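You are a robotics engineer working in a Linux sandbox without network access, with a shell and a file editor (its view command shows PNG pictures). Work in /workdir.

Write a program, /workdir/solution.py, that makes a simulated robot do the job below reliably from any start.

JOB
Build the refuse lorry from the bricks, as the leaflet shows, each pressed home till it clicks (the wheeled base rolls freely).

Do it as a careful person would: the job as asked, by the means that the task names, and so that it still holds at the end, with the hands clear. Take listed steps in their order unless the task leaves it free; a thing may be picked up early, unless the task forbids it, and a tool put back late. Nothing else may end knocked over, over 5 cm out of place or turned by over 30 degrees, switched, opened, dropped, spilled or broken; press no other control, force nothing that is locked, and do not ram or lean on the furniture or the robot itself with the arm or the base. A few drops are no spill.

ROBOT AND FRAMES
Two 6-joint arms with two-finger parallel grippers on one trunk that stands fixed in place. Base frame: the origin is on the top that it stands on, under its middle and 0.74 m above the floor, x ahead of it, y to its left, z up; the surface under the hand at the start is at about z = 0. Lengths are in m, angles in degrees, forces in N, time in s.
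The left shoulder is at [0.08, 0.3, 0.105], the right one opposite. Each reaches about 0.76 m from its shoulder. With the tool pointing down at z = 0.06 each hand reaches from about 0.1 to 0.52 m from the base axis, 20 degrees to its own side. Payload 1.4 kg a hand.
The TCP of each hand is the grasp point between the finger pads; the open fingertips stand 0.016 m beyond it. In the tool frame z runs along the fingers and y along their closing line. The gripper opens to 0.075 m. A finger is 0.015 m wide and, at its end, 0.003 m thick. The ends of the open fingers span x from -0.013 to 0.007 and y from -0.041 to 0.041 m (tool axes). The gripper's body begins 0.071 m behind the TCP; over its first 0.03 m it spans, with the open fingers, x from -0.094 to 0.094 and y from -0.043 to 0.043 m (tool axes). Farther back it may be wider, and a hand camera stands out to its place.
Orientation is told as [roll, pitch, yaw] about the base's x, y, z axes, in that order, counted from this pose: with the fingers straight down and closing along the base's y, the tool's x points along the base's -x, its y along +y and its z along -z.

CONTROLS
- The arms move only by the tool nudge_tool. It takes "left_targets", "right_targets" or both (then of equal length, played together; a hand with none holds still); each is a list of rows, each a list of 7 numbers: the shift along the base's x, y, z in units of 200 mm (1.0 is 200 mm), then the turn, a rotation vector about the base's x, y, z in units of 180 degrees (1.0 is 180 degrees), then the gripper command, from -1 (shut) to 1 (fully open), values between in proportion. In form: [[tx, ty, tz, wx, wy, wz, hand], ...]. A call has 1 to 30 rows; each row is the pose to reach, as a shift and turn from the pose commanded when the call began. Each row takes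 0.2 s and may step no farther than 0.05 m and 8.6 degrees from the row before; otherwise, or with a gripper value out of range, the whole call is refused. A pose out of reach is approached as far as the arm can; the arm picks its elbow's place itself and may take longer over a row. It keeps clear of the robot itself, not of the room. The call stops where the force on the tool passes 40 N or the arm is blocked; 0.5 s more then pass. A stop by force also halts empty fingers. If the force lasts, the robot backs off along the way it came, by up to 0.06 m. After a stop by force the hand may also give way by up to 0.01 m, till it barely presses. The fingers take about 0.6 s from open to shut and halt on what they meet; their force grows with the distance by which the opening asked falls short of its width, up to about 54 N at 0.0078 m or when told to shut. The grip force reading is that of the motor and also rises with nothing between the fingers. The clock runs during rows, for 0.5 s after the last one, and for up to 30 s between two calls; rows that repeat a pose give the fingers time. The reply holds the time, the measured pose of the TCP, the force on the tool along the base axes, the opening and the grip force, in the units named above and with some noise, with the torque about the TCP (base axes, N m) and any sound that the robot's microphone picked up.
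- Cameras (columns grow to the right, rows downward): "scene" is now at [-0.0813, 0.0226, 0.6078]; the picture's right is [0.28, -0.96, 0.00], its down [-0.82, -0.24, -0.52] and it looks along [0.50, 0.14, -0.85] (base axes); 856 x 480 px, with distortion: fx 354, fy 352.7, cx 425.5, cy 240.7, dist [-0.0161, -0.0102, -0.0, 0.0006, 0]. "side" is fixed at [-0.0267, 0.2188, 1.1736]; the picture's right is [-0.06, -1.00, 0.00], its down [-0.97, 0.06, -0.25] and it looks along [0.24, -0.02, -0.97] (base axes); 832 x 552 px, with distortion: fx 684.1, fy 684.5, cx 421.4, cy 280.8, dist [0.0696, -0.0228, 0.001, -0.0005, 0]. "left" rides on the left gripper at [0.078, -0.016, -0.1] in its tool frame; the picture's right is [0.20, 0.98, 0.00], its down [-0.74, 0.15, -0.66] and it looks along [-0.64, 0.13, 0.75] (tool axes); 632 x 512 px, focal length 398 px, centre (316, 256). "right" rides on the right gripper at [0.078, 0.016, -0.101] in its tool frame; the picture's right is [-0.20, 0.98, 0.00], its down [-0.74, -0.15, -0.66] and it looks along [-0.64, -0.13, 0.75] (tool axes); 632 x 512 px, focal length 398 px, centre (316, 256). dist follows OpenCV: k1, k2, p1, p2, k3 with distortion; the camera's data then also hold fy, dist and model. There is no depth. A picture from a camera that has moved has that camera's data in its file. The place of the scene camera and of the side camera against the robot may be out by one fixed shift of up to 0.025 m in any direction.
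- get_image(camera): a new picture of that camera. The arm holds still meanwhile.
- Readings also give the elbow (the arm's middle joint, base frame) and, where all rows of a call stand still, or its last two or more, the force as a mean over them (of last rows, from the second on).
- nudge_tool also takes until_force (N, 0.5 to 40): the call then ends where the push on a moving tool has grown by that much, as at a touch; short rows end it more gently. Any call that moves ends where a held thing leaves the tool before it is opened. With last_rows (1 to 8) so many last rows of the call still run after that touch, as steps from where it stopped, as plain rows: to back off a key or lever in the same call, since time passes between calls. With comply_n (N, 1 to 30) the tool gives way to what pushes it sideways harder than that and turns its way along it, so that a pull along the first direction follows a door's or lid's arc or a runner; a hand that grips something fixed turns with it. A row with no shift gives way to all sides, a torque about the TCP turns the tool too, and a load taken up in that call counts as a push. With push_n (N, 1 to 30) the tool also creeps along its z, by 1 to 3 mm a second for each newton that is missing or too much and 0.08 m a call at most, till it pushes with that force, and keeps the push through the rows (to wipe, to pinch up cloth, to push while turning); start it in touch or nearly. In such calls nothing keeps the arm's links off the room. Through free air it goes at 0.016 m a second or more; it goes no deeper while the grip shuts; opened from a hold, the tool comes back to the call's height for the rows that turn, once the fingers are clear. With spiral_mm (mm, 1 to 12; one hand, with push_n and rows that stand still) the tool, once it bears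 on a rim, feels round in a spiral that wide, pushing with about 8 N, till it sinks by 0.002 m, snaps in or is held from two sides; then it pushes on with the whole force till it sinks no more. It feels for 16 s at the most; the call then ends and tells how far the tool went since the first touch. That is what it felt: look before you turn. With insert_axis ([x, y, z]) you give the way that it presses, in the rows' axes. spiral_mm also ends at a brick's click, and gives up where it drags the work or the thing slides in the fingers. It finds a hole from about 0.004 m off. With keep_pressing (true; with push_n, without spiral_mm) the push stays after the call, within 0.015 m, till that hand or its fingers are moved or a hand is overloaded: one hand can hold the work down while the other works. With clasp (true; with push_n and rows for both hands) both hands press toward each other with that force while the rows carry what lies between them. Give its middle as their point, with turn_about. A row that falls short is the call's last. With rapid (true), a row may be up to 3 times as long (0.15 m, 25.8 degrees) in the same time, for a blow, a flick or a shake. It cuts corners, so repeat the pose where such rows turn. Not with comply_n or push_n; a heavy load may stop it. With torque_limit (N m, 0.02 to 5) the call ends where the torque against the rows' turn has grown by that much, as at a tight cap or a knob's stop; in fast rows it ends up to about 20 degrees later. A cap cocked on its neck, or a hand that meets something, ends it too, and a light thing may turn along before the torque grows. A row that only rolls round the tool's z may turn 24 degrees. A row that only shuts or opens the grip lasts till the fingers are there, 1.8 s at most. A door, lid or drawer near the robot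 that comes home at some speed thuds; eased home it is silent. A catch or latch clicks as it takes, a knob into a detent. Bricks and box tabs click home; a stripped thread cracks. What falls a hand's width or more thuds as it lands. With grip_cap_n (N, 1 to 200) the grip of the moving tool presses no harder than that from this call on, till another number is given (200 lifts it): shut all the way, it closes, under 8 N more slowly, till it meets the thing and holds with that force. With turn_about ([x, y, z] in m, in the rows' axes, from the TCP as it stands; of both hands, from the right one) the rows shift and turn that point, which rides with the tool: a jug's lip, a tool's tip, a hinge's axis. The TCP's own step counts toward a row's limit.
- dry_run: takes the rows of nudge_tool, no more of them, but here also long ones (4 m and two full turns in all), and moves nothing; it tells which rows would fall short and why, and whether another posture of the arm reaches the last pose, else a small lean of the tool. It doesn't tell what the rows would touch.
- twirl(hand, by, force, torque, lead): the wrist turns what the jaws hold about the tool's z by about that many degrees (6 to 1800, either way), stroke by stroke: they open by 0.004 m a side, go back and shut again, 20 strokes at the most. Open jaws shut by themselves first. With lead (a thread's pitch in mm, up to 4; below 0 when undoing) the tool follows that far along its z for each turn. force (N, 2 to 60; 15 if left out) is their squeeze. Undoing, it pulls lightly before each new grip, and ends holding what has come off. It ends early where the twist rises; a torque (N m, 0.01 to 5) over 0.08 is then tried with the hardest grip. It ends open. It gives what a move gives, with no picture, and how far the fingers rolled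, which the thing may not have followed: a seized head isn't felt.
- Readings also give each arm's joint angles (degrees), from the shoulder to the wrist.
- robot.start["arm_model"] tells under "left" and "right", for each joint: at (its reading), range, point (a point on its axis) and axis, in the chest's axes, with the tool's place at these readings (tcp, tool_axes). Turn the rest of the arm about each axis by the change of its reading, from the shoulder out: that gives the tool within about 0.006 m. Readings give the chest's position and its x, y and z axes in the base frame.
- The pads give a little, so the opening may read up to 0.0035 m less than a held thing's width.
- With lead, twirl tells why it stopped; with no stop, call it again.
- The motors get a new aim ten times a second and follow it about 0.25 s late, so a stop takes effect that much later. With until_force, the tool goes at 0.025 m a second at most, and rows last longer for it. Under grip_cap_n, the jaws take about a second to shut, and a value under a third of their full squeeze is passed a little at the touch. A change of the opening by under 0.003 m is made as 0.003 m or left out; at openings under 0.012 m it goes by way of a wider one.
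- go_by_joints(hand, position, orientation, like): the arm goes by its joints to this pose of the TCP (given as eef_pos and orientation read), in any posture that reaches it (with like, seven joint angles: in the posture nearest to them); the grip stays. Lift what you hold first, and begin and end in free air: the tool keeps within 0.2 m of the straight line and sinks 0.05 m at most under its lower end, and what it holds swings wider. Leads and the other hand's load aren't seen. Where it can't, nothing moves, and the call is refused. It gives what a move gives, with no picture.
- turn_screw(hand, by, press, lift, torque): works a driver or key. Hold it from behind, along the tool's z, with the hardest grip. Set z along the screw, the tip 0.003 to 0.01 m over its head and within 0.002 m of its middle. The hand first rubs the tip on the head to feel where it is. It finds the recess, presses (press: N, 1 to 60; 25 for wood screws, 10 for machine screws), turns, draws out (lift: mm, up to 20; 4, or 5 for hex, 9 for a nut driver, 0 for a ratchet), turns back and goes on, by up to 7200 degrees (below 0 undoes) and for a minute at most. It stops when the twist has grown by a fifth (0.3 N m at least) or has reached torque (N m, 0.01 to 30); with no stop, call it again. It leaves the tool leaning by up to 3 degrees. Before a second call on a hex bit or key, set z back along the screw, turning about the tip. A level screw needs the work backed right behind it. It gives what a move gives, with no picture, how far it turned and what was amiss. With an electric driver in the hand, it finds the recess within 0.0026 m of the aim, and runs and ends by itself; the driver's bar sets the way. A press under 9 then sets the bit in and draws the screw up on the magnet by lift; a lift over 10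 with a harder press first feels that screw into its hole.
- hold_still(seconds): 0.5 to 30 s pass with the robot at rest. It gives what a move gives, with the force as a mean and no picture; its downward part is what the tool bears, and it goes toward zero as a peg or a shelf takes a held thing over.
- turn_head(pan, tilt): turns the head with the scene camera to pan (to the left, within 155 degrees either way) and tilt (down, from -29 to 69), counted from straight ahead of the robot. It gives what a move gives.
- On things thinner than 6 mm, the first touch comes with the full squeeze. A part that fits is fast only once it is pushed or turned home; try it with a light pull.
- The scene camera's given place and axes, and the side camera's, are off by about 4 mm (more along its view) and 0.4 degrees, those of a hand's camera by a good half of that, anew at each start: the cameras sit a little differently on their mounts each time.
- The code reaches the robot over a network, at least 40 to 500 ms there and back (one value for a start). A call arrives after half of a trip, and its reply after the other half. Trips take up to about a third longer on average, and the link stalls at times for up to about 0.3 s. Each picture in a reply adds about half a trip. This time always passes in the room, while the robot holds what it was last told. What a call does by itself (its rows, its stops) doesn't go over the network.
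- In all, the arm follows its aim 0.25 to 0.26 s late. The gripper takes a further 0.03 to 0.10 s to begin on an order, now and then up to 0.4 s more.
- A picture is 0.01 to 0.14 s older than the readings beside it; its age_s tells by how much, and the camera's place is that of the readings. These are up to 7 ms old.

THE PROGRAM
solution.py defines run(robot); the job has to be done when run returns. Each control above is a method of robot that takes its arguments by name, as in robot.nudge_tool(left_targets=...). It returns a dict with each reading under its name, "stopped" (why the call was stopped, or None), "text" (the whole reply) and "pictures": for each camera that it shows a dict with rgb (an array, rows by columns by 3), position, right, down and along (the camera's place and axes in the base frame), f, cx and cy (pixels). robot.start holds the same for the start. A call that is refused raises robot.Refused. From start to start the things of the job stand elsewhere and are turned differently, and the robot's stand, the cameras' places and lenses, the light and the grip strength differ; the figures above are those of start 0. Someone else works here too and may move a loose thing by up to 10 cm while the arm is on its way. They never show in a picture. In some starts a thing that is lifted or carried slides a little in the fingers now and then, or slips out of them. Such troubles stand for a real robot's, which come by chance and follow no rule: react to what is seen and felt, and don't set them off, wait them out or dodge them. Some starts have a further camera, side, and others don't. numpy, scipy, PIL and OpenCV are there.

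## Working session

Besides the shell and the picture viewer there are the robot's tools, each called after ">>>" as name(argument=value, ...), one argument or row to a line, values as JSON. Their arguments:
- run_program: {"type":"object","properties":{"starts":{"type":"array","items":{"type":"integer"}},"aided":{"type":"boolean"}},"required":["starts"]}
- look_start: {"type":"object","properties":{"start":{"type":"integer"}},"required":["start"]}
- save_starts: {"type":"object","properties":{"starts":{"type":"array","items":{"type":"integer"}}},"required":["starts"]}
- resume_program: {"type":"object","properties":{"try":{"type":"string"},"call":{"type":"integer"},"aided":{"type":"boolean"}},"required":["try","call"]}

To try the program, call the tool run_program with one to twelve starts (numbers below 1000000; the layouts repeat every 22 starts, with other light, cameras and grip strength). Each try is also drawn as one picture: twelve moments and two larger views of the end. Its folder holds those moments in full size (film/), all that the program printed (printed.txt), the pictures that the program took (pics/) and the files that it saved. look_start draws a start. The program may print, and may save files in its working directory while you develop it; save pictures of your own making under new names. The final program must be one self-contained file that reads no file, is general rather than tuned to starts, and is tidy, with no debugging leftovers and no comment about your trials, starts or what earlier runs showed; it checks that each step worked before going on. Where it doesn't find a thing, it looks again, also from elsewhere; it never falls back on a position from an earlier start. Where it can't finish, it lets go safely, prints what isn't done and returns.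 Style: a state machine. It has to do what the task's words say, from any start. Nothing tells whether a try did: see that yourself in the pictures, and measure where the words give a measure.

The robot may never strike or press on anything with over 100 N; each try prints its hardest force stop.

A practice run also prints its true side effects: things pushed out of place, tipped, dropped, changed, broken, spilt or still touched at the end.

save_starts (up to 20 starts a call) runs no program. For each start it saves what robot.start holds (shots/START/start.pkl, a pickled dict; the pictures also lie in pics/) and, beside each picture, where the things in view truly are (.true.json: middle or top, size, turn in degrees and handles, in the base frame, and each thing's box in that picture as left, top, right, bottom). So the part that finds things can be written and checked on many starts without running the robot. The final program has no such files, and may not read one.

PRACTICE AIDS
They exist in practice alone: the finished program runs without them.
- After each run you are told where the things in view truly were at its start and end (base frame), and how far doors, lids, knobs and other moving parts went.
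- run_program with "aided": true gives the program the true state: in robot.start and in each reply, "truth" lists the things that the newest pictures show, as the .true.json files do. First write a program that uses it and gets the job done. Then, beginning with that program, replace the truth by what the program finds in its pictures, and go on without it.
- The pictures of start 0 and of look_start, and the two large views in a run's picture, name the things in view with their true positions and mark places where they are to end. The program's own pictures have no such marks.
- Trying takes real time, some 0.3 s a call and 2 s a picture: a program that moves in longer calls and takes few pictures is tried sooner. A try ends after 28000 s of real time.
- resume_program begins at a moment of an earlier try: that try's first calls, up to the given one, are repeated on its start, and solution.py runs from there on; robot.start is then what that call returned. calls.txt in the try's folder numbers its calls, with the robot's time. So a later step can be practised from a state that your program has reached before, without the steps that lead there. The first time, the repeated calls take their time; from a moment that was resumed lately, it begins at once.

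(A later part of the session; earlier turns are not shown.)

```bash
cd /workdir; ls -la . dev dev/src; wc -l dev/src/*.py dev/*.py
```

```text
.:
total 68
drwxr-xr-x  7 agent agent  4096 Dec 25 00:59 .
drwxr-xr-x 22 root  root   4096 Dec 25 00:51 ..
drwxr-xr-x  3 agent agent  4096 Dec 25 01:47 dev
drwxr-xr-x  2 agent agent  4096 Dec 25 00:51 pics
drwxr-xr-x 24 agent agent  4096 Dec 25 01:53 runs
drwxr-xr-x 26 agent agent  4096 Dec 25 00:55 shots
-rw-r--r--  1 agent agent 35518 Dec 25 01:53 solution.py
drwxr-xr-x  3 agent agent  4096 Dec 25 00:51 start0

dev:
total 15024
drwxr-xr-x 3 agent agent    4096 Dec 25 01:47 .
drwxr-xr-x 7 agent agent    4096 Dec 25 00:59 ..
-rw-r--r-- 1 agent agent     436 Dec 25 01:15 build.py
-rw-r--r-- 1 agent agent    1433 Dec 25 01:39 draw.py
-rw-r--r-- 1 agent agent    4357 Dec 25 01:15 exp1.py
-rw-r--r-- 1 agent agent    1113 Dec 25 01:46 exp2.py
-rw-r--r-- 1 agent agent    1462 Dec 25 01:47 exp3.py
-rw-r--r-- 1 agent agent    1226 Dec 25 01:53 exp_collect.py
-rw-r--r-- 1 agent agent    4028 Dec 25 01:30 exph.py
-rw-r--r-- 1 agent agent   30261 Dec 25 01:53 lib.py
-rw-r--r-- 1 agent agent 1962214 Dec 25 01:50 m0.png
-rw-r--r-- 1 agent agent 3761894 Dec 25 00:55 m1.png
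-rw-r--r-- 1 agent agent 3413953 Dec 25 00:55 m2.png
-rw-r--r-- 1 agent agent 3547322 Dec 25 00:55 m3.png
drwxr-xr-x 2 agent agent    4096 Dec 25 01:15 src
-rw-r--r-- 1 agent agent   48505 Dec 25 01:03 sweep.pkl
-rw-r--r-- 1 agent agent  783819 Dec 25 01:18 t.png
-rw-r--r-- 1 agent agent 1400511 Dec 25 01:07 t2.png
-rw-r--r-- 1 agent agent     761 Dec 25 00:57 util.py
-rw-r--r-- 1 agent agent  366476 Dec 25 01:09 views.pkl

dev/src:
total 60
drwxr-xr-x 2 agent agent 4096 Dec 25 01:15 .
drwxr-xr-x 3 agent agent 4096 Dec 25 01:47 ..
-rw-r--r-- 1 agent agent 3059 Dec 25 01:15 10_geometry.py
-rw-r--r-- 1 agent agent 6373 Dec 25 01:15 20_parts.py
-rw-r--r-- 1 agent agent 8493 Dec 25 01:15 30_vision.py
-rw-r--r-- 1 agent agent 7417 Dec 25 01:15 40_kinematics.py
-rw-r--r-- 1 agent agent 4919 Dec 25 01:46 50_arm.py
-rw-r--r-- 1 agent agent 2909 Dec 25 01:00 kin0.py
-rw-r--r-- 1 agent agent 6052 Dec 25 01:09 vis0.py
  120 dev/src/10_geometry.py
  134 dev/src/20_parts.py
  149 dev/src/30_vision.py
  156 dev/src/40_kinematics.py
  109 dev/src/50_arm.py
   52 dev/src/kin0.py
  107 dev/src/vis0.py
    8 dev/build.py
   22 dev/draw.py
   58 dev/exp1.py
   15 dev/exp2.py
   24 dev/exp3.py
   15 dev/exp_collect.py
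   62 dev/exph.py
  668 dev/lib.py
   17 dev/util.py
 1716 total
```

```bash
cd /workdir; cat dev/src/10_geometry.py dev/src/20_parts.py
```

```text
"""Builds the refuse lorry of the leaflet from the loose bricks on the table."""
import itertools

import cv2
import numpy as np
from scipy.spatial import ConvexHull
from scipy.spatial.transform import Rotation

MM = 0.001
DEG = np.pi / 180
UP = np.array([0.0, 0.0, 1.0])
DOWN = np.diag([-1.0, 1.0, -1.0])


# ---------------------------------------------------------------- geometry

def rx(a):
    c, s = np.cos(a), np.sin(a)
    return np.array([[1, 0, 0], [0, c, -s], [0, s, c]])


def ry(a):
    c, s = np.cos(a), np.sin(a)
    return np.array([[c, 0, s], [0, 1, 0], [-s, 0, c]])


def rz(a):
    c, s = np.cos(a), np.sin(a)
    return np.array([[c, -s, 0], [s, c, 0], [0, 0, 1]])


def pose(rotation=None, place=(0, 0, 0)):
    T = np.eye(4)
    if rotation is not None:
        T[:3, :3] = rotation
    T[:3, 3] = place
    return T


def shift(x=0.0, y=0.0, z=0.0):
    return pose(None, (x, y, z))


def flat(x, y, yaw):
    return pose(rz(yaw), (x, y, 0))


def inv(T):
    return pose(T[:3, :3].T, -T[:3, :3].T @ T[:3, 3])


def apply(T, points):
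    return np.asarray(points) @ T[:3, :3].T + T[:3, 3]


def rotvec(R):
    return Rotation.from_matrix(R).as_rotvec()


def exp6(x):
    return pose(cv2.Rodrigues(np.array(x[3:], float))[0], x[:3])


def log6(T):
    return np.r_[T[:3, 3], rotvec(T[:3, :3])]


def adjoint(T):
    """Carries a small motion (shift, turn) from the frame T into T's parent."""
    R, p = T[:3, :3], T[:3, 3]
    A = np.zeros((6, 6))
    A[:3, :3] = A[3:, 3:] = R
    A[:3, 3:] = np.array([[0, -p[2], p[1]], [p[2], 0, -p[0]], [-p[1], p[0], 0]]) @ R
    return A


def yaw_of(T):
    return np.arctan2(T[1, 0], T[0, 0])


def wrap(a, period=2 * np.pi):
    return (a + period / 2) % period - period / 2


def unit(v):
    return v / (np.linalg.norm(v, axis=-1, keepdims=True) + 1e-12)


def between(A, B, t):
    """The pose a share t of the way from A to B."""
    return A @ exp6(log6(inv(A) @ B) * t)


def box(x0, x1, y0, y1, z0, z1):
    return np.array(list(itertools.product((x0, x1), (y0, y1), (z0, z1))), float)


class Solid:
    """A convex body, kept as its corners and its bounding planes."""

    def __init__(self, corners, planes=None):
        self.corners = np.asarray(corners, float)
        if planes is None:
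            planes = np.unique(ConvexHull(self.corners).equations.round(6), axis=0)
        self.planes = planes

    def moved(self, T):
        normals = self.planes[:, :3] @ T[:3, :3].T
        return Solid(apply(T, self.corners), np.c_[normals, self.planes[:, 3] - normals @ T[:3, 3]])

    def distance(self, points):
        """How far the points lie outside (a lower bound); negative inside."""
        return (points @ self.planes[:, :3].T + self.planes[:, 3]).max(-1)

    def hides(self, points, eye, grow):
        room = grow - (points @ self.planes[:, :3].T + self.planes[:, 3])
        rate = (eye - points) @ self.planes[:, :3].T
        t = room / np.where(np.abs(rate) < 1e-12, 1e-12, rate)
        return np.where(rate < 0, t, 0).max(1) < np.where(rate >= 0, t, 1).min(1)


# ---------------------------------------------------------------- the parts and the leaflet's steps

PITCH, BRICK, PLATE, DECK = 16 * MM, 19.2 * MM, 6.4 * MM, 31.6 * MM
STUD, STUD_OUTER, STUD_INNER, SEAM = 4.2 * MM, 4.7 * MM, 2.8 * MM, 0.1 * MM


class Shape:
    """Sample points on a thing's edges, and the convex bodies it is made of.

    Its origin is the middle of its underside, and x runs along its length.
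    """

    def __init__(self):
        self.points, self.tangents, self.brighter = np.zeros((3, 0, 3))
        self.solids, self.studs = [], []

    def add(self, points, tangents, brighter=0.0):
        self.points = np.r_[self.points, points]
        self.tangents = np.r_[self.tangents, np.broadcast_to(tangents, points.shape)]
        self.brighter = np.r_[self.brighter, np.broadcast_to(brighter, points.shape)]

    def line(self, a, b):
        count = max(1, int(np.linalg.norm(b - a) / (1.5 * MM)))
        self.add(a + np.outer((np.arange(count) + 0.5) / count, b - a), unit(b - a))

    def loop(self, corners):
        for a, b in zip(corners, np.roll(corners, 1, axis=0)):
            self.line(a, b)

    def ring(self, T, radius, count, outside=0):
        """A circle round the z axis of T; outside is +1 or -1 where that side is brighter or darker."""
        a = (np.arange(count) + 0.5) * 2 * np.pi / count
        out = np.c_[np.cos(a), np.sin(a), 0 * a] @ T[:3, :3].T
        self.add(T[:3, 3] + radius * out, np.cross(T[:3, 2], out), outside * out)
        return T[:3, 3] + radius * out

    def prism(self, half_length, profile):
        ends = [np.array([[s * half_length, y, z] for y, z in profile]) for s in (-1, 1)]
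        for end in ends:
            self.loop(end)
        for a, b in zip(*ends):
            self.line(a, b)
        self.solids.append(Solid(np.vstack(ends)))

    def block(self, half_length, half_width, low, high):
        self.prism(half_length, [(-half_width, low), (half_width, low), (half_width, high), (-half_width, high)])

    def cylinder(self, T, radius, height, count):
        rims = [self.ring(T @ shift(z=z), radius, count)[::count // 16] for z in (0, height)]
        self.solids.append(Solid(np.vstack(rims)))

    def stud_grid(self, columns, rows, z, y=0.0):
        for i, j in itertools.product(range(columns), range(rows)):
            top = shift((i - (columns - 1) / 2) * PITCH, y + (j - (rows - 1) / 2) * PITCH, z + STUD)
            self.ring(top, STUD_INNER, 12, 1)
            self.ring(top, STUD_OUTER, 12, -1)
            self.studs.append(top[:3, 3])

    def joined(self, other, T):
        """This shape with another one set on it at T; edges that end up buried are left out."""
        whole = Shape()
        solids = [s.moved(T) for s in other.solids]
        keep = np.min([s.distance(self.points) for s in solids], axis=0) > -1 * MM
        whole.add(self.points[keep], self.tangents[keep], self.brighter[keep])
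        points = apply(T, other.points)
        fresh = np.min([s.distance(points) for s in self.solids], axis=0) > 0.5 * MM
        whole.add(points[fresh], other.tangents[fresh] @ T[:3, :3].T, other.brighter[fresh] @ T[:3, :3].T)
        whole.solids = self.solids + solids
        whole.studs = [p for p in self.studs if min(s.distance(p) for s in solids) > 0]
        whole.studs += [apply(T, p) for p in other.studs]
        return whole


class Kind:
    """A sort of part: its colour, size, shape and the turn after which it looks the same."""

    def __init__(self, name, colour, columns, rows, height, form="brick"):
        self.name, self.colour, self.height, self.form = name, colour, height, form
        self.length, self.width = columns * PITCH, rows * PITCH
        self.period = 2 * np.pi if form == "slope" else np.pi / 2 if columns == rows else np.pi
        self.shape = shape = Shape()
        x, y = self.length / 2 - SEAM, self.width / 2 - SEAM
        if form == "slope":
            shape.prism(x, [(-y, 0), (y, 0), (y, height), (0, height), (-y, 3.4 * MM)])
            shape.stud_grid(columns, 1, height, PITCH / 2)
            return
        if form == "round":
            shape.cylinder(pose(), x, height, 64)
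        elif form == "base":
            shape.block(x, y, height - 9.6 * MM, height)
            for along, side in itertools.product((-1, 1), (-1, 1)):
                hub = pose(rx(-side * np.pi / 2), (along * 48 * MM, side * 33 * MM, 14 * MM))
                shape.cylinder(hub, 14 * MM, 12 * MM, 16)
        else:
            shape.block(x, y, 0, height)
        if form != "tile":
            shape.stud_grid(columns, rows, height)


BASE = Kind("wheeled base", "dark", 8, 4, DECK, "base")
GREEN = Kind("green 2x4 brick", "green", 4, 2, BRICK)
SLOPE = Kind("green sloped brick", "green", 4, 2, BRICK, "slope")
BLACK_PLATE = Kind("black plate", "dark", 4, 2, PLATE)
WHITE_PLATE = Kind("white plate", "white", 4, 2, PLATE)
WINDOW = Kind("window frame", "white", 4, 1, 2 * BRICK, "window")
ORANGE = Kind("orange 2x4 brick", "orange", 4, 2, BRICK)
ORANGE_SLIM = Kind("orange 1x4 brick", "orange", 4, 1, BRICK)
ORANGE_PLATE = Kind("orange plate", "orange", 4, 2, PLATE)
GREY_TILE = Kind("grey tile", "grey", 4, 2, PLATE, "tile")
BLUE = Kind("blue 2x2 brick", "blue", 2, 2, BRICK)
BEACON = Kind("yellow round brick", "yellow", 2, 2, BRICK, "round")
YELLOW_TILE = Kind("yellow tile", "yellow", 2, 2, PLATE, "tile")
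KINDS = [BASE, GREEN, SLOPE, BLACK_PLATE, WHITE_PLATE, WINDOW, ORANGE, ORANGE_SLIM, ORANGE_PLATE,
         GREY_TILE, BLUE, BEACON, YELLOW_TILE]

# The leaflet: step, part, place in studs from the middle of the base, height in plates, turn.
LEAFLET = [
    (2, GREEN, 0, -1, 0, 0), (2, GREEN, 0, 1, 0, 0),
    (3, BLACK_PLATE, -3, 0, 0, 90), (3, BLACK_PLATE, 3, 0, 0, 90),
    (4, ORANGE, 3, 0, 1, 90), (4, WHITE_PLATE, 1, 0, 3, 90), (4, WHITE_PLATE, -1, 0, 3, 90),
    (5, GREEN, 0, -1, 4, 0), (5, GREEN, 0, 1, 4, 0),
    (6, GREEN, 1, 0, 7, 90), (6, SLOPE, -1, 0, 7, -90),
    (7, ORANGE_SLIM, 2.5, 0, 4, 90), (7, ORANGE_SLIM, 2.5, 0, 7, 90), (7, WINDOW, 3.5, 0, 4, 90),
    (8, GREY_TILE, 1, 0, 10, 90), (8, ORANGE_PLATE, 3, 0, 10, 90),
    (9, BLUE, -3, 0, 1, 90), (9, BLUE, -3, 0, 4, 90),
    (10, YELLOW_TILE, -3, 0, 7, 90), (10, BEACON, 3, 0, 11, 90),
]


def slot_pose(entry):
    _, _, x, y, level, turn = entry
    return pose(rz(turn * DEG), (x * PITCH, y * PITCH, DECK + level * PLATE))
```

```bash
cd /workdir; cat dev/src/30_vision.py
```

```text
# ---------------------------------------------------------------- fitting shapes to pictures

class Fit:
    """A shape's pose in a camera's frame, how sure it is, and how well the edges agree."""

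    def __init__(self, seen, information, score, share):
        self.seen, self.information, self.score, self.share = seen, information, score, share


class View:
    """One picture, free of distortion, with the means to fit shapes to its edges."""

    MARGIN = 100

    def __init__(self, picture):
        self.focal = picture["f"]
        self.centre = np.array([picture["cx"], picture["cy"]]) - 0.5
        self.rgb = np.ascontiguousarray(picture["rgb"])
        self.height, self.width = self.rgb.shape[:2]
        if picture.get("dist") is not None:
            ideal = np.array([[self.focal, 0, self.centre[0]], [0, self.focal, self.centre[1]], [0, 0, 1]])
            real = ideal.copy()
            real[1, 1] = picture.get("fy", self.focal)
            self.rgb = cv2.undistort(self.rgb, real, np.array(picture["dist"], float), None, ideal)
        u, _, v = np.linalg.svd(np.c_[picture["right"], picture["down"], picture["along"]])
        self.stated = self.camera = pose(u @ v, picture["position"])
        self.tone = np.log(cv2.GaussianBlur(self.rgb.astype(np.float32), (0, 0), 0.7) + 25)
        self.last_row = self.height - 4
        self.screens = []
        self._maps = None

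    def project(self, points):
        return points[..., :2] / np.maximum(points[..., 2:], 1e-3) * self.focal + self.centre

    def rays(self, pixels):
        pixels = np.asarray(pixels, float)
        return np.concatenate([(pixels - self.centre) / self.focal, np.ones_like(pixels[..., :1])], -1)

    def on_level(self, pixels, z=0.0):
        rays = self.rays(pixels) @ self.camera[:3, :3].T
        return self.camera[:3, 3] + rays * (z - self.camera[2, 3]) / np.minimum(rays[..., 2:], -1e-3)

    def visible(self, shape, seen, screens=()):
        """The samples of a shape that face the camera, and those among them that nothing screens."""
        eye = inv(seen)[:3, 3]
        index = np.arange(len(shape.points))
        for solid in shape.solids:
            index = index[~solid.hides(shape.points[index], eye, -0.15 * MM)]
        if shape.studs:
            index = index[~behind_studs(shape.points[index], np.array(shape.studs), eye)]
        facing = len(index)
        pixels = self.project(apply(seen, shape.points[index]))
        index = index[(pixels > 3).all(1) & (pixels < [self.width - 4, self.last_row]).all(1)]
        for solid in list(self.screens) + list(screens):
            index = index[~solid.hides(apply(seen, shape.points[index]), np.zeros(3), 1 * MM)]
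        return index, facing

    def edges_near(self, shape, index, seen, reach):
        """For each sample: its point, the edge's normal, the way to the nearest edge, and its strength."""
        points = apply(seen, shape.points[index])
        pixels = self.project(points)
        along = unit(self.project(points + shape.tangents[index] @ seen[:3, :3].T * 1e-4) - pixels)
        normals = np.c_[-along[:, 1], along[:, 0]]
        brighter = self.project(points + shape.brighter[index] @ seen[:3, :3].T * 1e-4) - pixels
        sign = np.sign((brighter * normals).sum(1))[:, None]
        steps = np.arange(-reach - 1, reach + 1.01, 0.5)
        grid = (pixels[:, None] + steps[None, :, None] * normals[:, None]).astype(np.float32)
        profile = cv2.remap(self.tone, grid[..., 0], grid[..., 1], cv2.INTER_LINEAR,
                            borderMode=cv2.BORDER_REPLICATE)
        change, steps = profile[:, 2:] - profile[:, :-2], steps[1:-1]
        slope = np.where(sign != 0, np.maximum(change.sum(2) * sign / 3 ** 0.5, 0), np.linalg.norm(change, axis=2))
        peaks = (slope[:, 1:-1] >= slope[:, :-2]) & (slope[:, 1:-1] > slope[:, 2:])
        merit = peaks * np.sqrt(slope[:, 1:-1]) * np.exp(-(steps[1:-1] / reach) ** 2)
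        best, row = merit.argmax(1) + 1, np.arange(len(index))
        before, top, after = slope[row, best - 1], slope[row, best], slope[row, best + 1]
        strength = (merit.max(1) > 0) * top ** 2 / (top ** 2 + 0.05 ** 2)
        offset = steps[best] + 0.25 * (before - after) / np.minimum(before - 2 * top + after, -1e-6)
        return points, normals, np.where(strength > 0, offset, 0), strength

    def fit(self, shape, seen, reaches=(5, 4, 3, 2, 2), prior=None, screens=()):
        """Pulls a shape on to the picture's edges; prior is a pose and the information that it carries."""
        centre, weight = prior or (seen, np.diag([1e3] * 3 + [1.0] * 3))
        for turn, reach in enumerate(reaches):
            if turn in (0, len(reaches) - 2):
                index, facing = self.visible(shape, seen, screens)
                if len(index) < 30:
                    return Fit(seen, np.zeros((6, 6)), 0.0, 0.0)
            points, normals, offset, strength = self.edges_near(shape, index, seen, reach)
            pull = np.c_[normals, -(normals * points[:, :2]).sum(1) / points[:, 2]] * self.focal / points[:, 2:]
            pull = pull @ seen[:3, :3]
            J = np.c_[pull, np.cross(shape.points[index], pull)]
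            step, home = np.zeros(6), log6(inv(seen) @ centre)
            for _ in range(3):
                trust = 0.25 * strength / (1 + ((offset - J @ step) / (0.25 * reach)) ** 2)
                information = J.T @ (J * trust[:, None])
                step = np.linalg.solve(information + weight, J.T @ (trust * offset) + weight @ home)
            seen = seen @ exp6(step)
        score = np.mean(strength * np.exp(-((offset - J @ step) / 1.2) ** 2))
        return Fit(seen, information, score, len(index) / facing)

    def edge_maps(self):
        """Edge strength in eight directions, at half size and with a blank margin."""
        if self._maps is None:
            gx, gy = cv2.Sobel(self.tone, -1, 1, 0) / 8, cv2.Sobel(self.tone, -1, 0, 1) / 8
            xx, xy, yy = (np.einsum("ijk,ijk->ij", a, b) for a, b in ((gx, gx), (gx, gy), (gy, gy)))
            scale = 1 / (xx + yy + 0.04 ** 2)
            cos, sin, total = (xx - yy) * scale, 2 * xy * scale, (xx + yy) * scale
            maps = []
            for a in np.arange(8, dtype=np.float32) * np.float32(np.pi / 4):
                strength = np.maximum(cos * np.cos(a) + sin * np.sin(a) - 0.3 * total, 0) / 0.7
                strength = cv2.dilate(strength, np.ones((3, 3)))
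                maps.append(np.pad(cv2.resize(strength, None, fx=0.5, fy=0.5, interpolation=cv2.INTER_AREA),
                                   self.MARGIN))
            self._maps = np.array(maps, np.float32)
        return self._maps

    def slide(self, shape, seen, reach, screens=()):
        """Slides a shape across the picture, up to reach pixels, to where it covers most edges."""
        maps, radius = self.edge_maps(), int(min(reach, 90) / 2)
        index, _ = self.visible(shape, seen, screens)
        if len(index) < 30:
            return 0.0, seen
        index = index[np.linspace(0, len(index) - 1, min(300, len(index))).astype(int)]
        points = apply(seen, shape.points[index])
        pixels = self.project(points)
        along = self.project(points + shape.tangents[index] @ seen[:3, :3].T * 1e-4) - pixels
        bins = np.round(np.arctan2(along[:, 0], -along[:, 1]) / (np.pi / 8)).astype(int) % 8
        size = 2 * radius + 1
        votes = np.zeros((size, size), np.float32)
        for b, (u, v) in zip(bins, np.round((pixels - 0.5) / 2).astype(int) + self.MARGIN - radius):
            votes += maps[b, v:v + size, u:u + size]
        v, u = np.unravel_index(votes.argmax(), votes.shape)
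        middle = pixels.mean(0)
        old, new = unit(self.rays(middle)), unit(self.rays(middle + 2 * np.array([u - radius, v - radius])))
        return votes.max() / len(index), exp6(np.r_[0, 0, 0, np.cross(old, new)]) @ seen


def behind_studs(points, tops, eye):
    """Which points the studs with these tops hide from the eye."""
    rays = eye - points
    rise = np.maximum(rays[:, 2:], 1e-6)
    low = np.maximum((tops[:, 2] - STUD - points[:, 2:]) / rise, 0)
    high = (tops[:, 2] - points[:, 2:]) / rise
    gap = tops[None, :, :2] - points[:, None, :2]
    nearest = (gap * rays[:, None, :2]).sum(2) / ((rays[:, :2] ** 2).sum(1, keepdims=True) + 1e-12)
    miss = gap - np.clip(nearest, low, np.maximum(high, low))[..., None] * rays[:, None, :2]
    return (((miss ** 2).sum(2) < STUD_OUTER ** 2) & (high * rise > 0.3 * MM)).any(1)
```

```bash
cd /workdir; cat dev/src/40_kinematics.py dev/src/50_arm.py
```

```text
# ---------------------------------------------------------------- the arm's kinematics and its calibration

# Joints: swing, shoulder, elbow, wrist pitch, wrist roll, twist.
# At zero the upper arm is upright, the forearm level and the tool points down.
LOWEST = np.array([-140, -86, -86, -176, -86, -116]) * DEG
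HIGHEST = np.array([140, 116, 76, -3, 86, 116]) * DEG
STIFFNESS = np.array([80.0, 80.0, 80.0, 10.0, 10.0, 10.0])
FRICTION_LAG = np.array([0.4, 0.95, 0.75, 0.62, 0.66, 0.6]) * DEG
UPPER_ARM, FOREARM = np.array([0, 0, 0.264]), np.array([0.245, 0, 0.06])
WRIST, HAND = np.array([0, 0, -0.074]), np.array([-0.044, 0, -0.1663])
SHOULDER_OUT = 0.02
TIP, OPENING = 16 * MM, 75 * MM


def chain(q, foot):
    """Points on the six joint axes, the axes, and the pose of the TCP."""
    swung = rz(q[0])
    shoulder = foot + swung[:, 0] * SHOULDER_OUT
    elbow = shoulder + swung @ ry(q[1]) @ UPPER_ARM
    wrist = elbow + swung @ ry(q[1] + q[2]) @ FOREARM
    pitched = swung @ ry(q[1] + q[2] + q[3])
    knuckle = wrist + pitched @ WRIST
    R = pitched @ rx(q[4]) @ rz(q[5])
    points = np.array([foot, shoulder, elbow, wrist, knuckle, knuckle])
    axes = np.array([UP, swung[:, 1], swung[:, 1], swung[:, 1], pitched[:, 0], R[:, 2]])
    return points, axes, pose(R @ DOWN, knuckle + R @ HAND)


def forward(q, foot):
    return chain(q, foot)[2]


def jacobian(q, foot, point):
    points, axes, _ = chain(q, foot)
    return np.vstack([np.cross(axes, point - points).T, axes.T])


def inverse(T, foot):
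    """The joint angles for a pose of the TCP, or None where it is beyond the arm's length."""
    R = T[:3, :3] @ DOWN
    knuckle = T[:3, 3] - R @ HAND - foot
    swing = np.arctan2(knuckle[1], knuckle[0])
    R = rz(-swing) @ R
    pitch = np.arctan2(R[0, 2], R[2, 2])
    out = np.hypot(knuckle[0], knuckle[1]) - SHOULDER_OUT - WRIST[2] * np.sin(pitch)
    high = knuckle[2] - WRIST[2] * np.cos(pitch)
    upper, fore, span = UPPER_ARM[2], np.hypot(FOREARM[0], FOREARM[2]), np.hypot(out, high)
    if not upper - fore < span < upper + fore:
        return None
    shoulder = np.arctan2(out, high) - np.arccos((upper ** 2 + span ** 2 - fore ** 2) / (2 * upper * span))
    elbow = np.arccos((span ** 2 - upper ** 2 - fore ** 2) / (2 * upper * fore)) - np.arctan2(FOREARM[0], FOREARM[2])
    return np.array([swing, shoulder, elbow, pitch - shoulder - elbow,
                     -np.arcsin(np.clip(R[1, 2], -1, 1)), np.arctan2(R[1, 0], R[1, 1])])


def finger_solids(gap):
    """The two fingers in the tool frame, each as a slim end and a thick root."""
    end = [(7, 0, 16), (7, 3, 16), (-7.5, 0, 16), (-7.5, 3, 16), (7, 0.5, -15), (7, 7, -15), (-31, 1, -15), (-31, 4, -15)]
    root = end[4:] + [(7, 3, -65), (7, 24, -65), (7, 24, -50), (-60, 3, -52), (-60, 12, -52), (-60, 3, -71), (-60, 20, -71)]
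    return [Solid(np.array(part) * [MM, side * MM, MM] + [0, side * gap / 2, 0])
            for side in (-1, 1) for part in (end, root)]


class Calibration:
    """How the hand and its camera truly lie for given joint readings.

    The unknowns are the joints' offsets, their sag under the arm's weight, the play of the
    swing joint and the camera's seat. They follow from sights of things that rest on the table.
    """

    SPREAD = np.r_[np.array([1.5, 1.5, 1.5, 3, 3, 3, 1.0, 1.0, 0.7, 0.1]) * DEG, [2.5 * MM] * 3, [0.3 * DEG] * 3]
    EXPECTED = np.r_[np.zeros(9), -0.18 * DEG, np.zeros(6)]
    JITTER = np.array([0.1, 0.1, 0.12, 0.15, 0.12, 0.1]) * DEG
    FLOOR = np.array([0.3 * MM] * 3 + [0.15 * DEG] * 3)

    def __init__(self, foot, mount):
        self.foot, self.stated_mount = foot, mount
        self.values = self.EXPECTED.copy()
        self.covariance = np.diag(self.SPREAD ** 2)
        self.tracks = []

    @staticmethod
    def terms(q, slack):
        """The joint errors that each of the first ten unknowns brings about."""
        A = np.zeros((6, 10))
        A[:, :6] = np.eye(6)
        A[1, 6] = np.sin(q[1]) - 0.4
        A[2, 7] = np.cos(q[1] + q[2]) - 0.9
        A[3, 8] = np.sin(q[1] + q[2] + q[3])
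        A[0, 9] = slack
        return A

    def error(self, q, slack=0.0):
        return self.terms(q, slack) @ self.values[:10]

    def mount(self):
        return self.stated_mount @ exp6(self.values[10:])

    def tool(self, q, slack=0.0):
        return forward(q + self.error(q, slack), self.foot)

    def readings_for(self, T):
        q = inverse(T, self.foot)
        return None if q is None else q - self.error(q - self.error(q))

    def sight(self, q, slack, seen):
        """A sighted thing's pose, and how the joints and the unknowns move it in its own frame."""
        place = self.tool(q, slack) @ self.mount() @ seen
        turn = np.kron(np.eye(2), place[:3, :3].T)
        by_joints = turn @ jacobian(q + self.error(q, slack), self.foot, place[:3, 3])
        return place, by_joints, np.c_[by_joints @ self.terms(q, slack), adjoint(inv(seen))]

    def spread(self, q, slack, seen, learned=True):
        """The covariance of a pose in the camera's frame that is foretold from the readings."""
        _, by_joints, by_values = self.sight(q, slack, seen)
        covariance = by_joints @ np.diag(self.JITTER ** 2) @ by_joints.T + np.diag(self.FLOOR ** 2)
        return covariance + learned * by_values @ self.covariance @ by_values.T

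    def learn(self, track):
        """Takes in a track: the sights (q, slack, fit) of one upright thing that has not moved."""
        if not any(track is known for known in self.tracks):
            self.tracks.append(track)
        for _ in range(3):
            normal = np.diag(self.SPREAD ** -2.0)
            pull = normal @ (self.EXPECTED - self.values)
            for sights in self.tracks:
                extra_normal, extra_pull = self.evidence(sights)
                normal, pull = normal + extra_normal, pull + extra_pull
            self.covariance = np.linalg.inv(normal)
            step = self.covariance @ pull
            self.values = self.values + step
            if np.abs(step / self.SPREAD).max() < 0.05:
                break

    def evidence(self, sights):
        """The normal equations of one track, with the thing's place on the table eliminated."""
        rows, rest = [], None
        for q, slack, fit in sights:
            place, _, by_values = self.sight(q, slack, fit.seen)
            rest = flat(place[0, 3], place[1, 3], yaw_of(place)) if rest is None else rest
            noise = np.linalg.inv(fit.information + 1e-3 * np.eye(6)) + self.spread(q, slack, fit.seen, False)
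            whiten = np.linalg.inv(np.linalg.cholesky(noise))
            rows.append((whiten @ np.c_[by_values, -np.eye(6)[:, [0, 1, 5]]], -whiten @ log6(inv(rest) @ place)))
        count = len(self.values)
        trust = np.ones(len(rows))
        known = np.zeros((count + 3, count + 3))
        known[:count, :count] = np.linalg.inv(self.covariance)
        for _ in range(3):
            normal = sum(w * A.T @ A for w, (A, _) in zip(trust, rows))
            pull = sum(w * A.T @ b for w, (A, b) in zip(trust, rows))
            step = np.linalg.solve(normal + known, pull)
            trust = np.array([1 / (1 + ((A @ step - b) ** 2).sum() / 30) ** 2 for A, b in rows])
        across = normal[:count, count:] @ np.linalg.inv(normal[count:, count:])
        return normal[:count, :count] - across @ normal[count:, :count], pull[:count] - across @ pull[count:]


# ---------------------------------------------------------------- one arm

class Trouble(Exception):
    """A step did not go as planned."""


def camera_pose(picture):
    u, _, v = np.linalg.svd(np.c_[picture["right"], picture["down"], picture["along"]])
    return pose(u @ v, picture["position"])


class Arm:
    """Moves one arm in terms of its joint readings, making up for the joints' friction."""

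    def __init__(self, robot, side):
        self.robot, self.side = robot, side
        chest = np.array(robot.start["chest position"])
        self.foot = np.r_[robot.start["arm_model"][side]["point"][0][:2], 0] + [0, 0, chest[2]]
        self.slack, self.grip, self.held = 0.0, 1.0, None
        self.q = None
        self.take(robot.start)
        self.aim = self.q.copy()
        self.calibration = Calibration(self.foot, inv(self.stated) @ camera_pose(robot.start["pictures"][side]))

    def take(self, reply):
        roll, pitch, yaw = np.array(reply[self.side + "_orientation"]) * DEG
        self.stated = pose(rz(yaw) @ ry(pitch) @ rx(roll) @ DOWN, reply[self.side + "_eef_pos"])
        self.note(inverse(self.stated, self.foot))
        self.gap = reply[self.side + "_finger_gap"]
        self.squeeze = reply[self.side + "_finger_force"]
        self.force = np.array(reply[self.side + "_contact_force"])
        self.reply = reply
        return reply

    def note(self, q):
        if self.q is not None:
            self.slack = float(np.clip(self.slack + (q[0] - self.q[0]) / (0.2 * DEG), -1, 1))
        self.q = q

    def tool(self):
        return self.calibration.tool(self.q, self.slack)

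    def solve(self, T, margin=0.0):
        """The readings at which the TCP truly has the pose T, or None where it cannot."""
        q = self.calibration.readings_for(T)
        if q is None or (q < LOWEST + margin).any() or (q > HIGHEST - margin).any():
            return None
        return q

    def look(self):
        view = View(self.robot.get_image(camera=self.side)["pictures"][self.side])
        self.note(inverse(view.stated @ inv(self.calibration.stated_mount), self.foot))
        view.q, view.slack = self.q, self.slack
        mount = self.calibration.mount()
        view.camera = self.tool() @ mount
        view.screens = [solid.moved(inv(mount)) for solid in finger_solids(self.gap)]
        view.last_row = int(0.8 * view.height)
        return view

    def send(self, aims, **options):
        """Plays joint aims, one a row, splitting rows and calls where they would be too long."""
        poses, last = [], self.aim
        for aim in aims:
            step = log6(inv(forward(last, self.foot)) @ forward(aim, self.foot))
            count = int(max(np.linalg.norm(step[:3]) / 0.042, np.linalg.norm(step[3:]) / (7.5 * DEG))) + 1
            poses += [last + (aim - last) * (i + 1) / count for i in range(count)]
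            last = aim
        for first in range(0, len(poses), 30):
            origin, rows = forward(self.aim, self.foot), []
            for aim in poses[first:first + 30]:
                T = forward(aim, self.foot)
                row = np.r_[(T[:3, 3] - origin[:3, 3]) / 0.2, rotvec(T[:3, :3] @ origin[:3, :3].T) / np.pi, self.grip]
                rows.append([float(value) for value in row])
            reply = self.take(self.robot.nudge_tool(**{self.side + "_targets": rows}, **options))
            self.aim = aim
            if reply["stopped"] or "out of reach" in reply["text"]:
                raise Trouble(f"the {self.side} arm was stopped: {reply['stopped']}")
        return reply

    def follow(self, path):
        """Runs through joint readings; each aim leads by the lag of the joints that are on the move."""
        aims, last, lead = [], self.q, np.zeros(6)
        for q in path:
            moving = np.abs(q - last) > 0.12 * DEG
            lead = np.where(moving, np.sign(q - last), lead)
            last = np.where(moving, q, last)
            aim = q + lead * FRICTION_LAG
            aim[0] += lead[0] * 0.18 * DEG
            aims.append(aim)
        return self.send(aims)

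    def line(self, start, end, pace):
        """Joint readings along the straight way between two true poses."""
        step = log6(inv(start) @ end)
        count = int(max(np.linalg.norm(step[:3]) / pace, np.linalg.norm(step[3:]) / (6 * DEG))) + 1
        path = [self.solve(between(start, end, (i + 1) / count)) for i in range(count)]
        if any(q is None for q in path):
            raise Trouble("a pose is out of reach")
        return path

    def leaning(self, q, force, point):
        """The aim at which the arm, held at the readings q, presses with a force at a point."""
        return q + jacobian(q + self.calibration.error(q), self.foot, point)[:3].T @ force / STIFFNESS

    def open_to(self, gap, rows=3):
        self.grip = float(np.clip(2 * gap / OPENING - 1, -1, 1))
        return self.send([self.aim] * rows)
```

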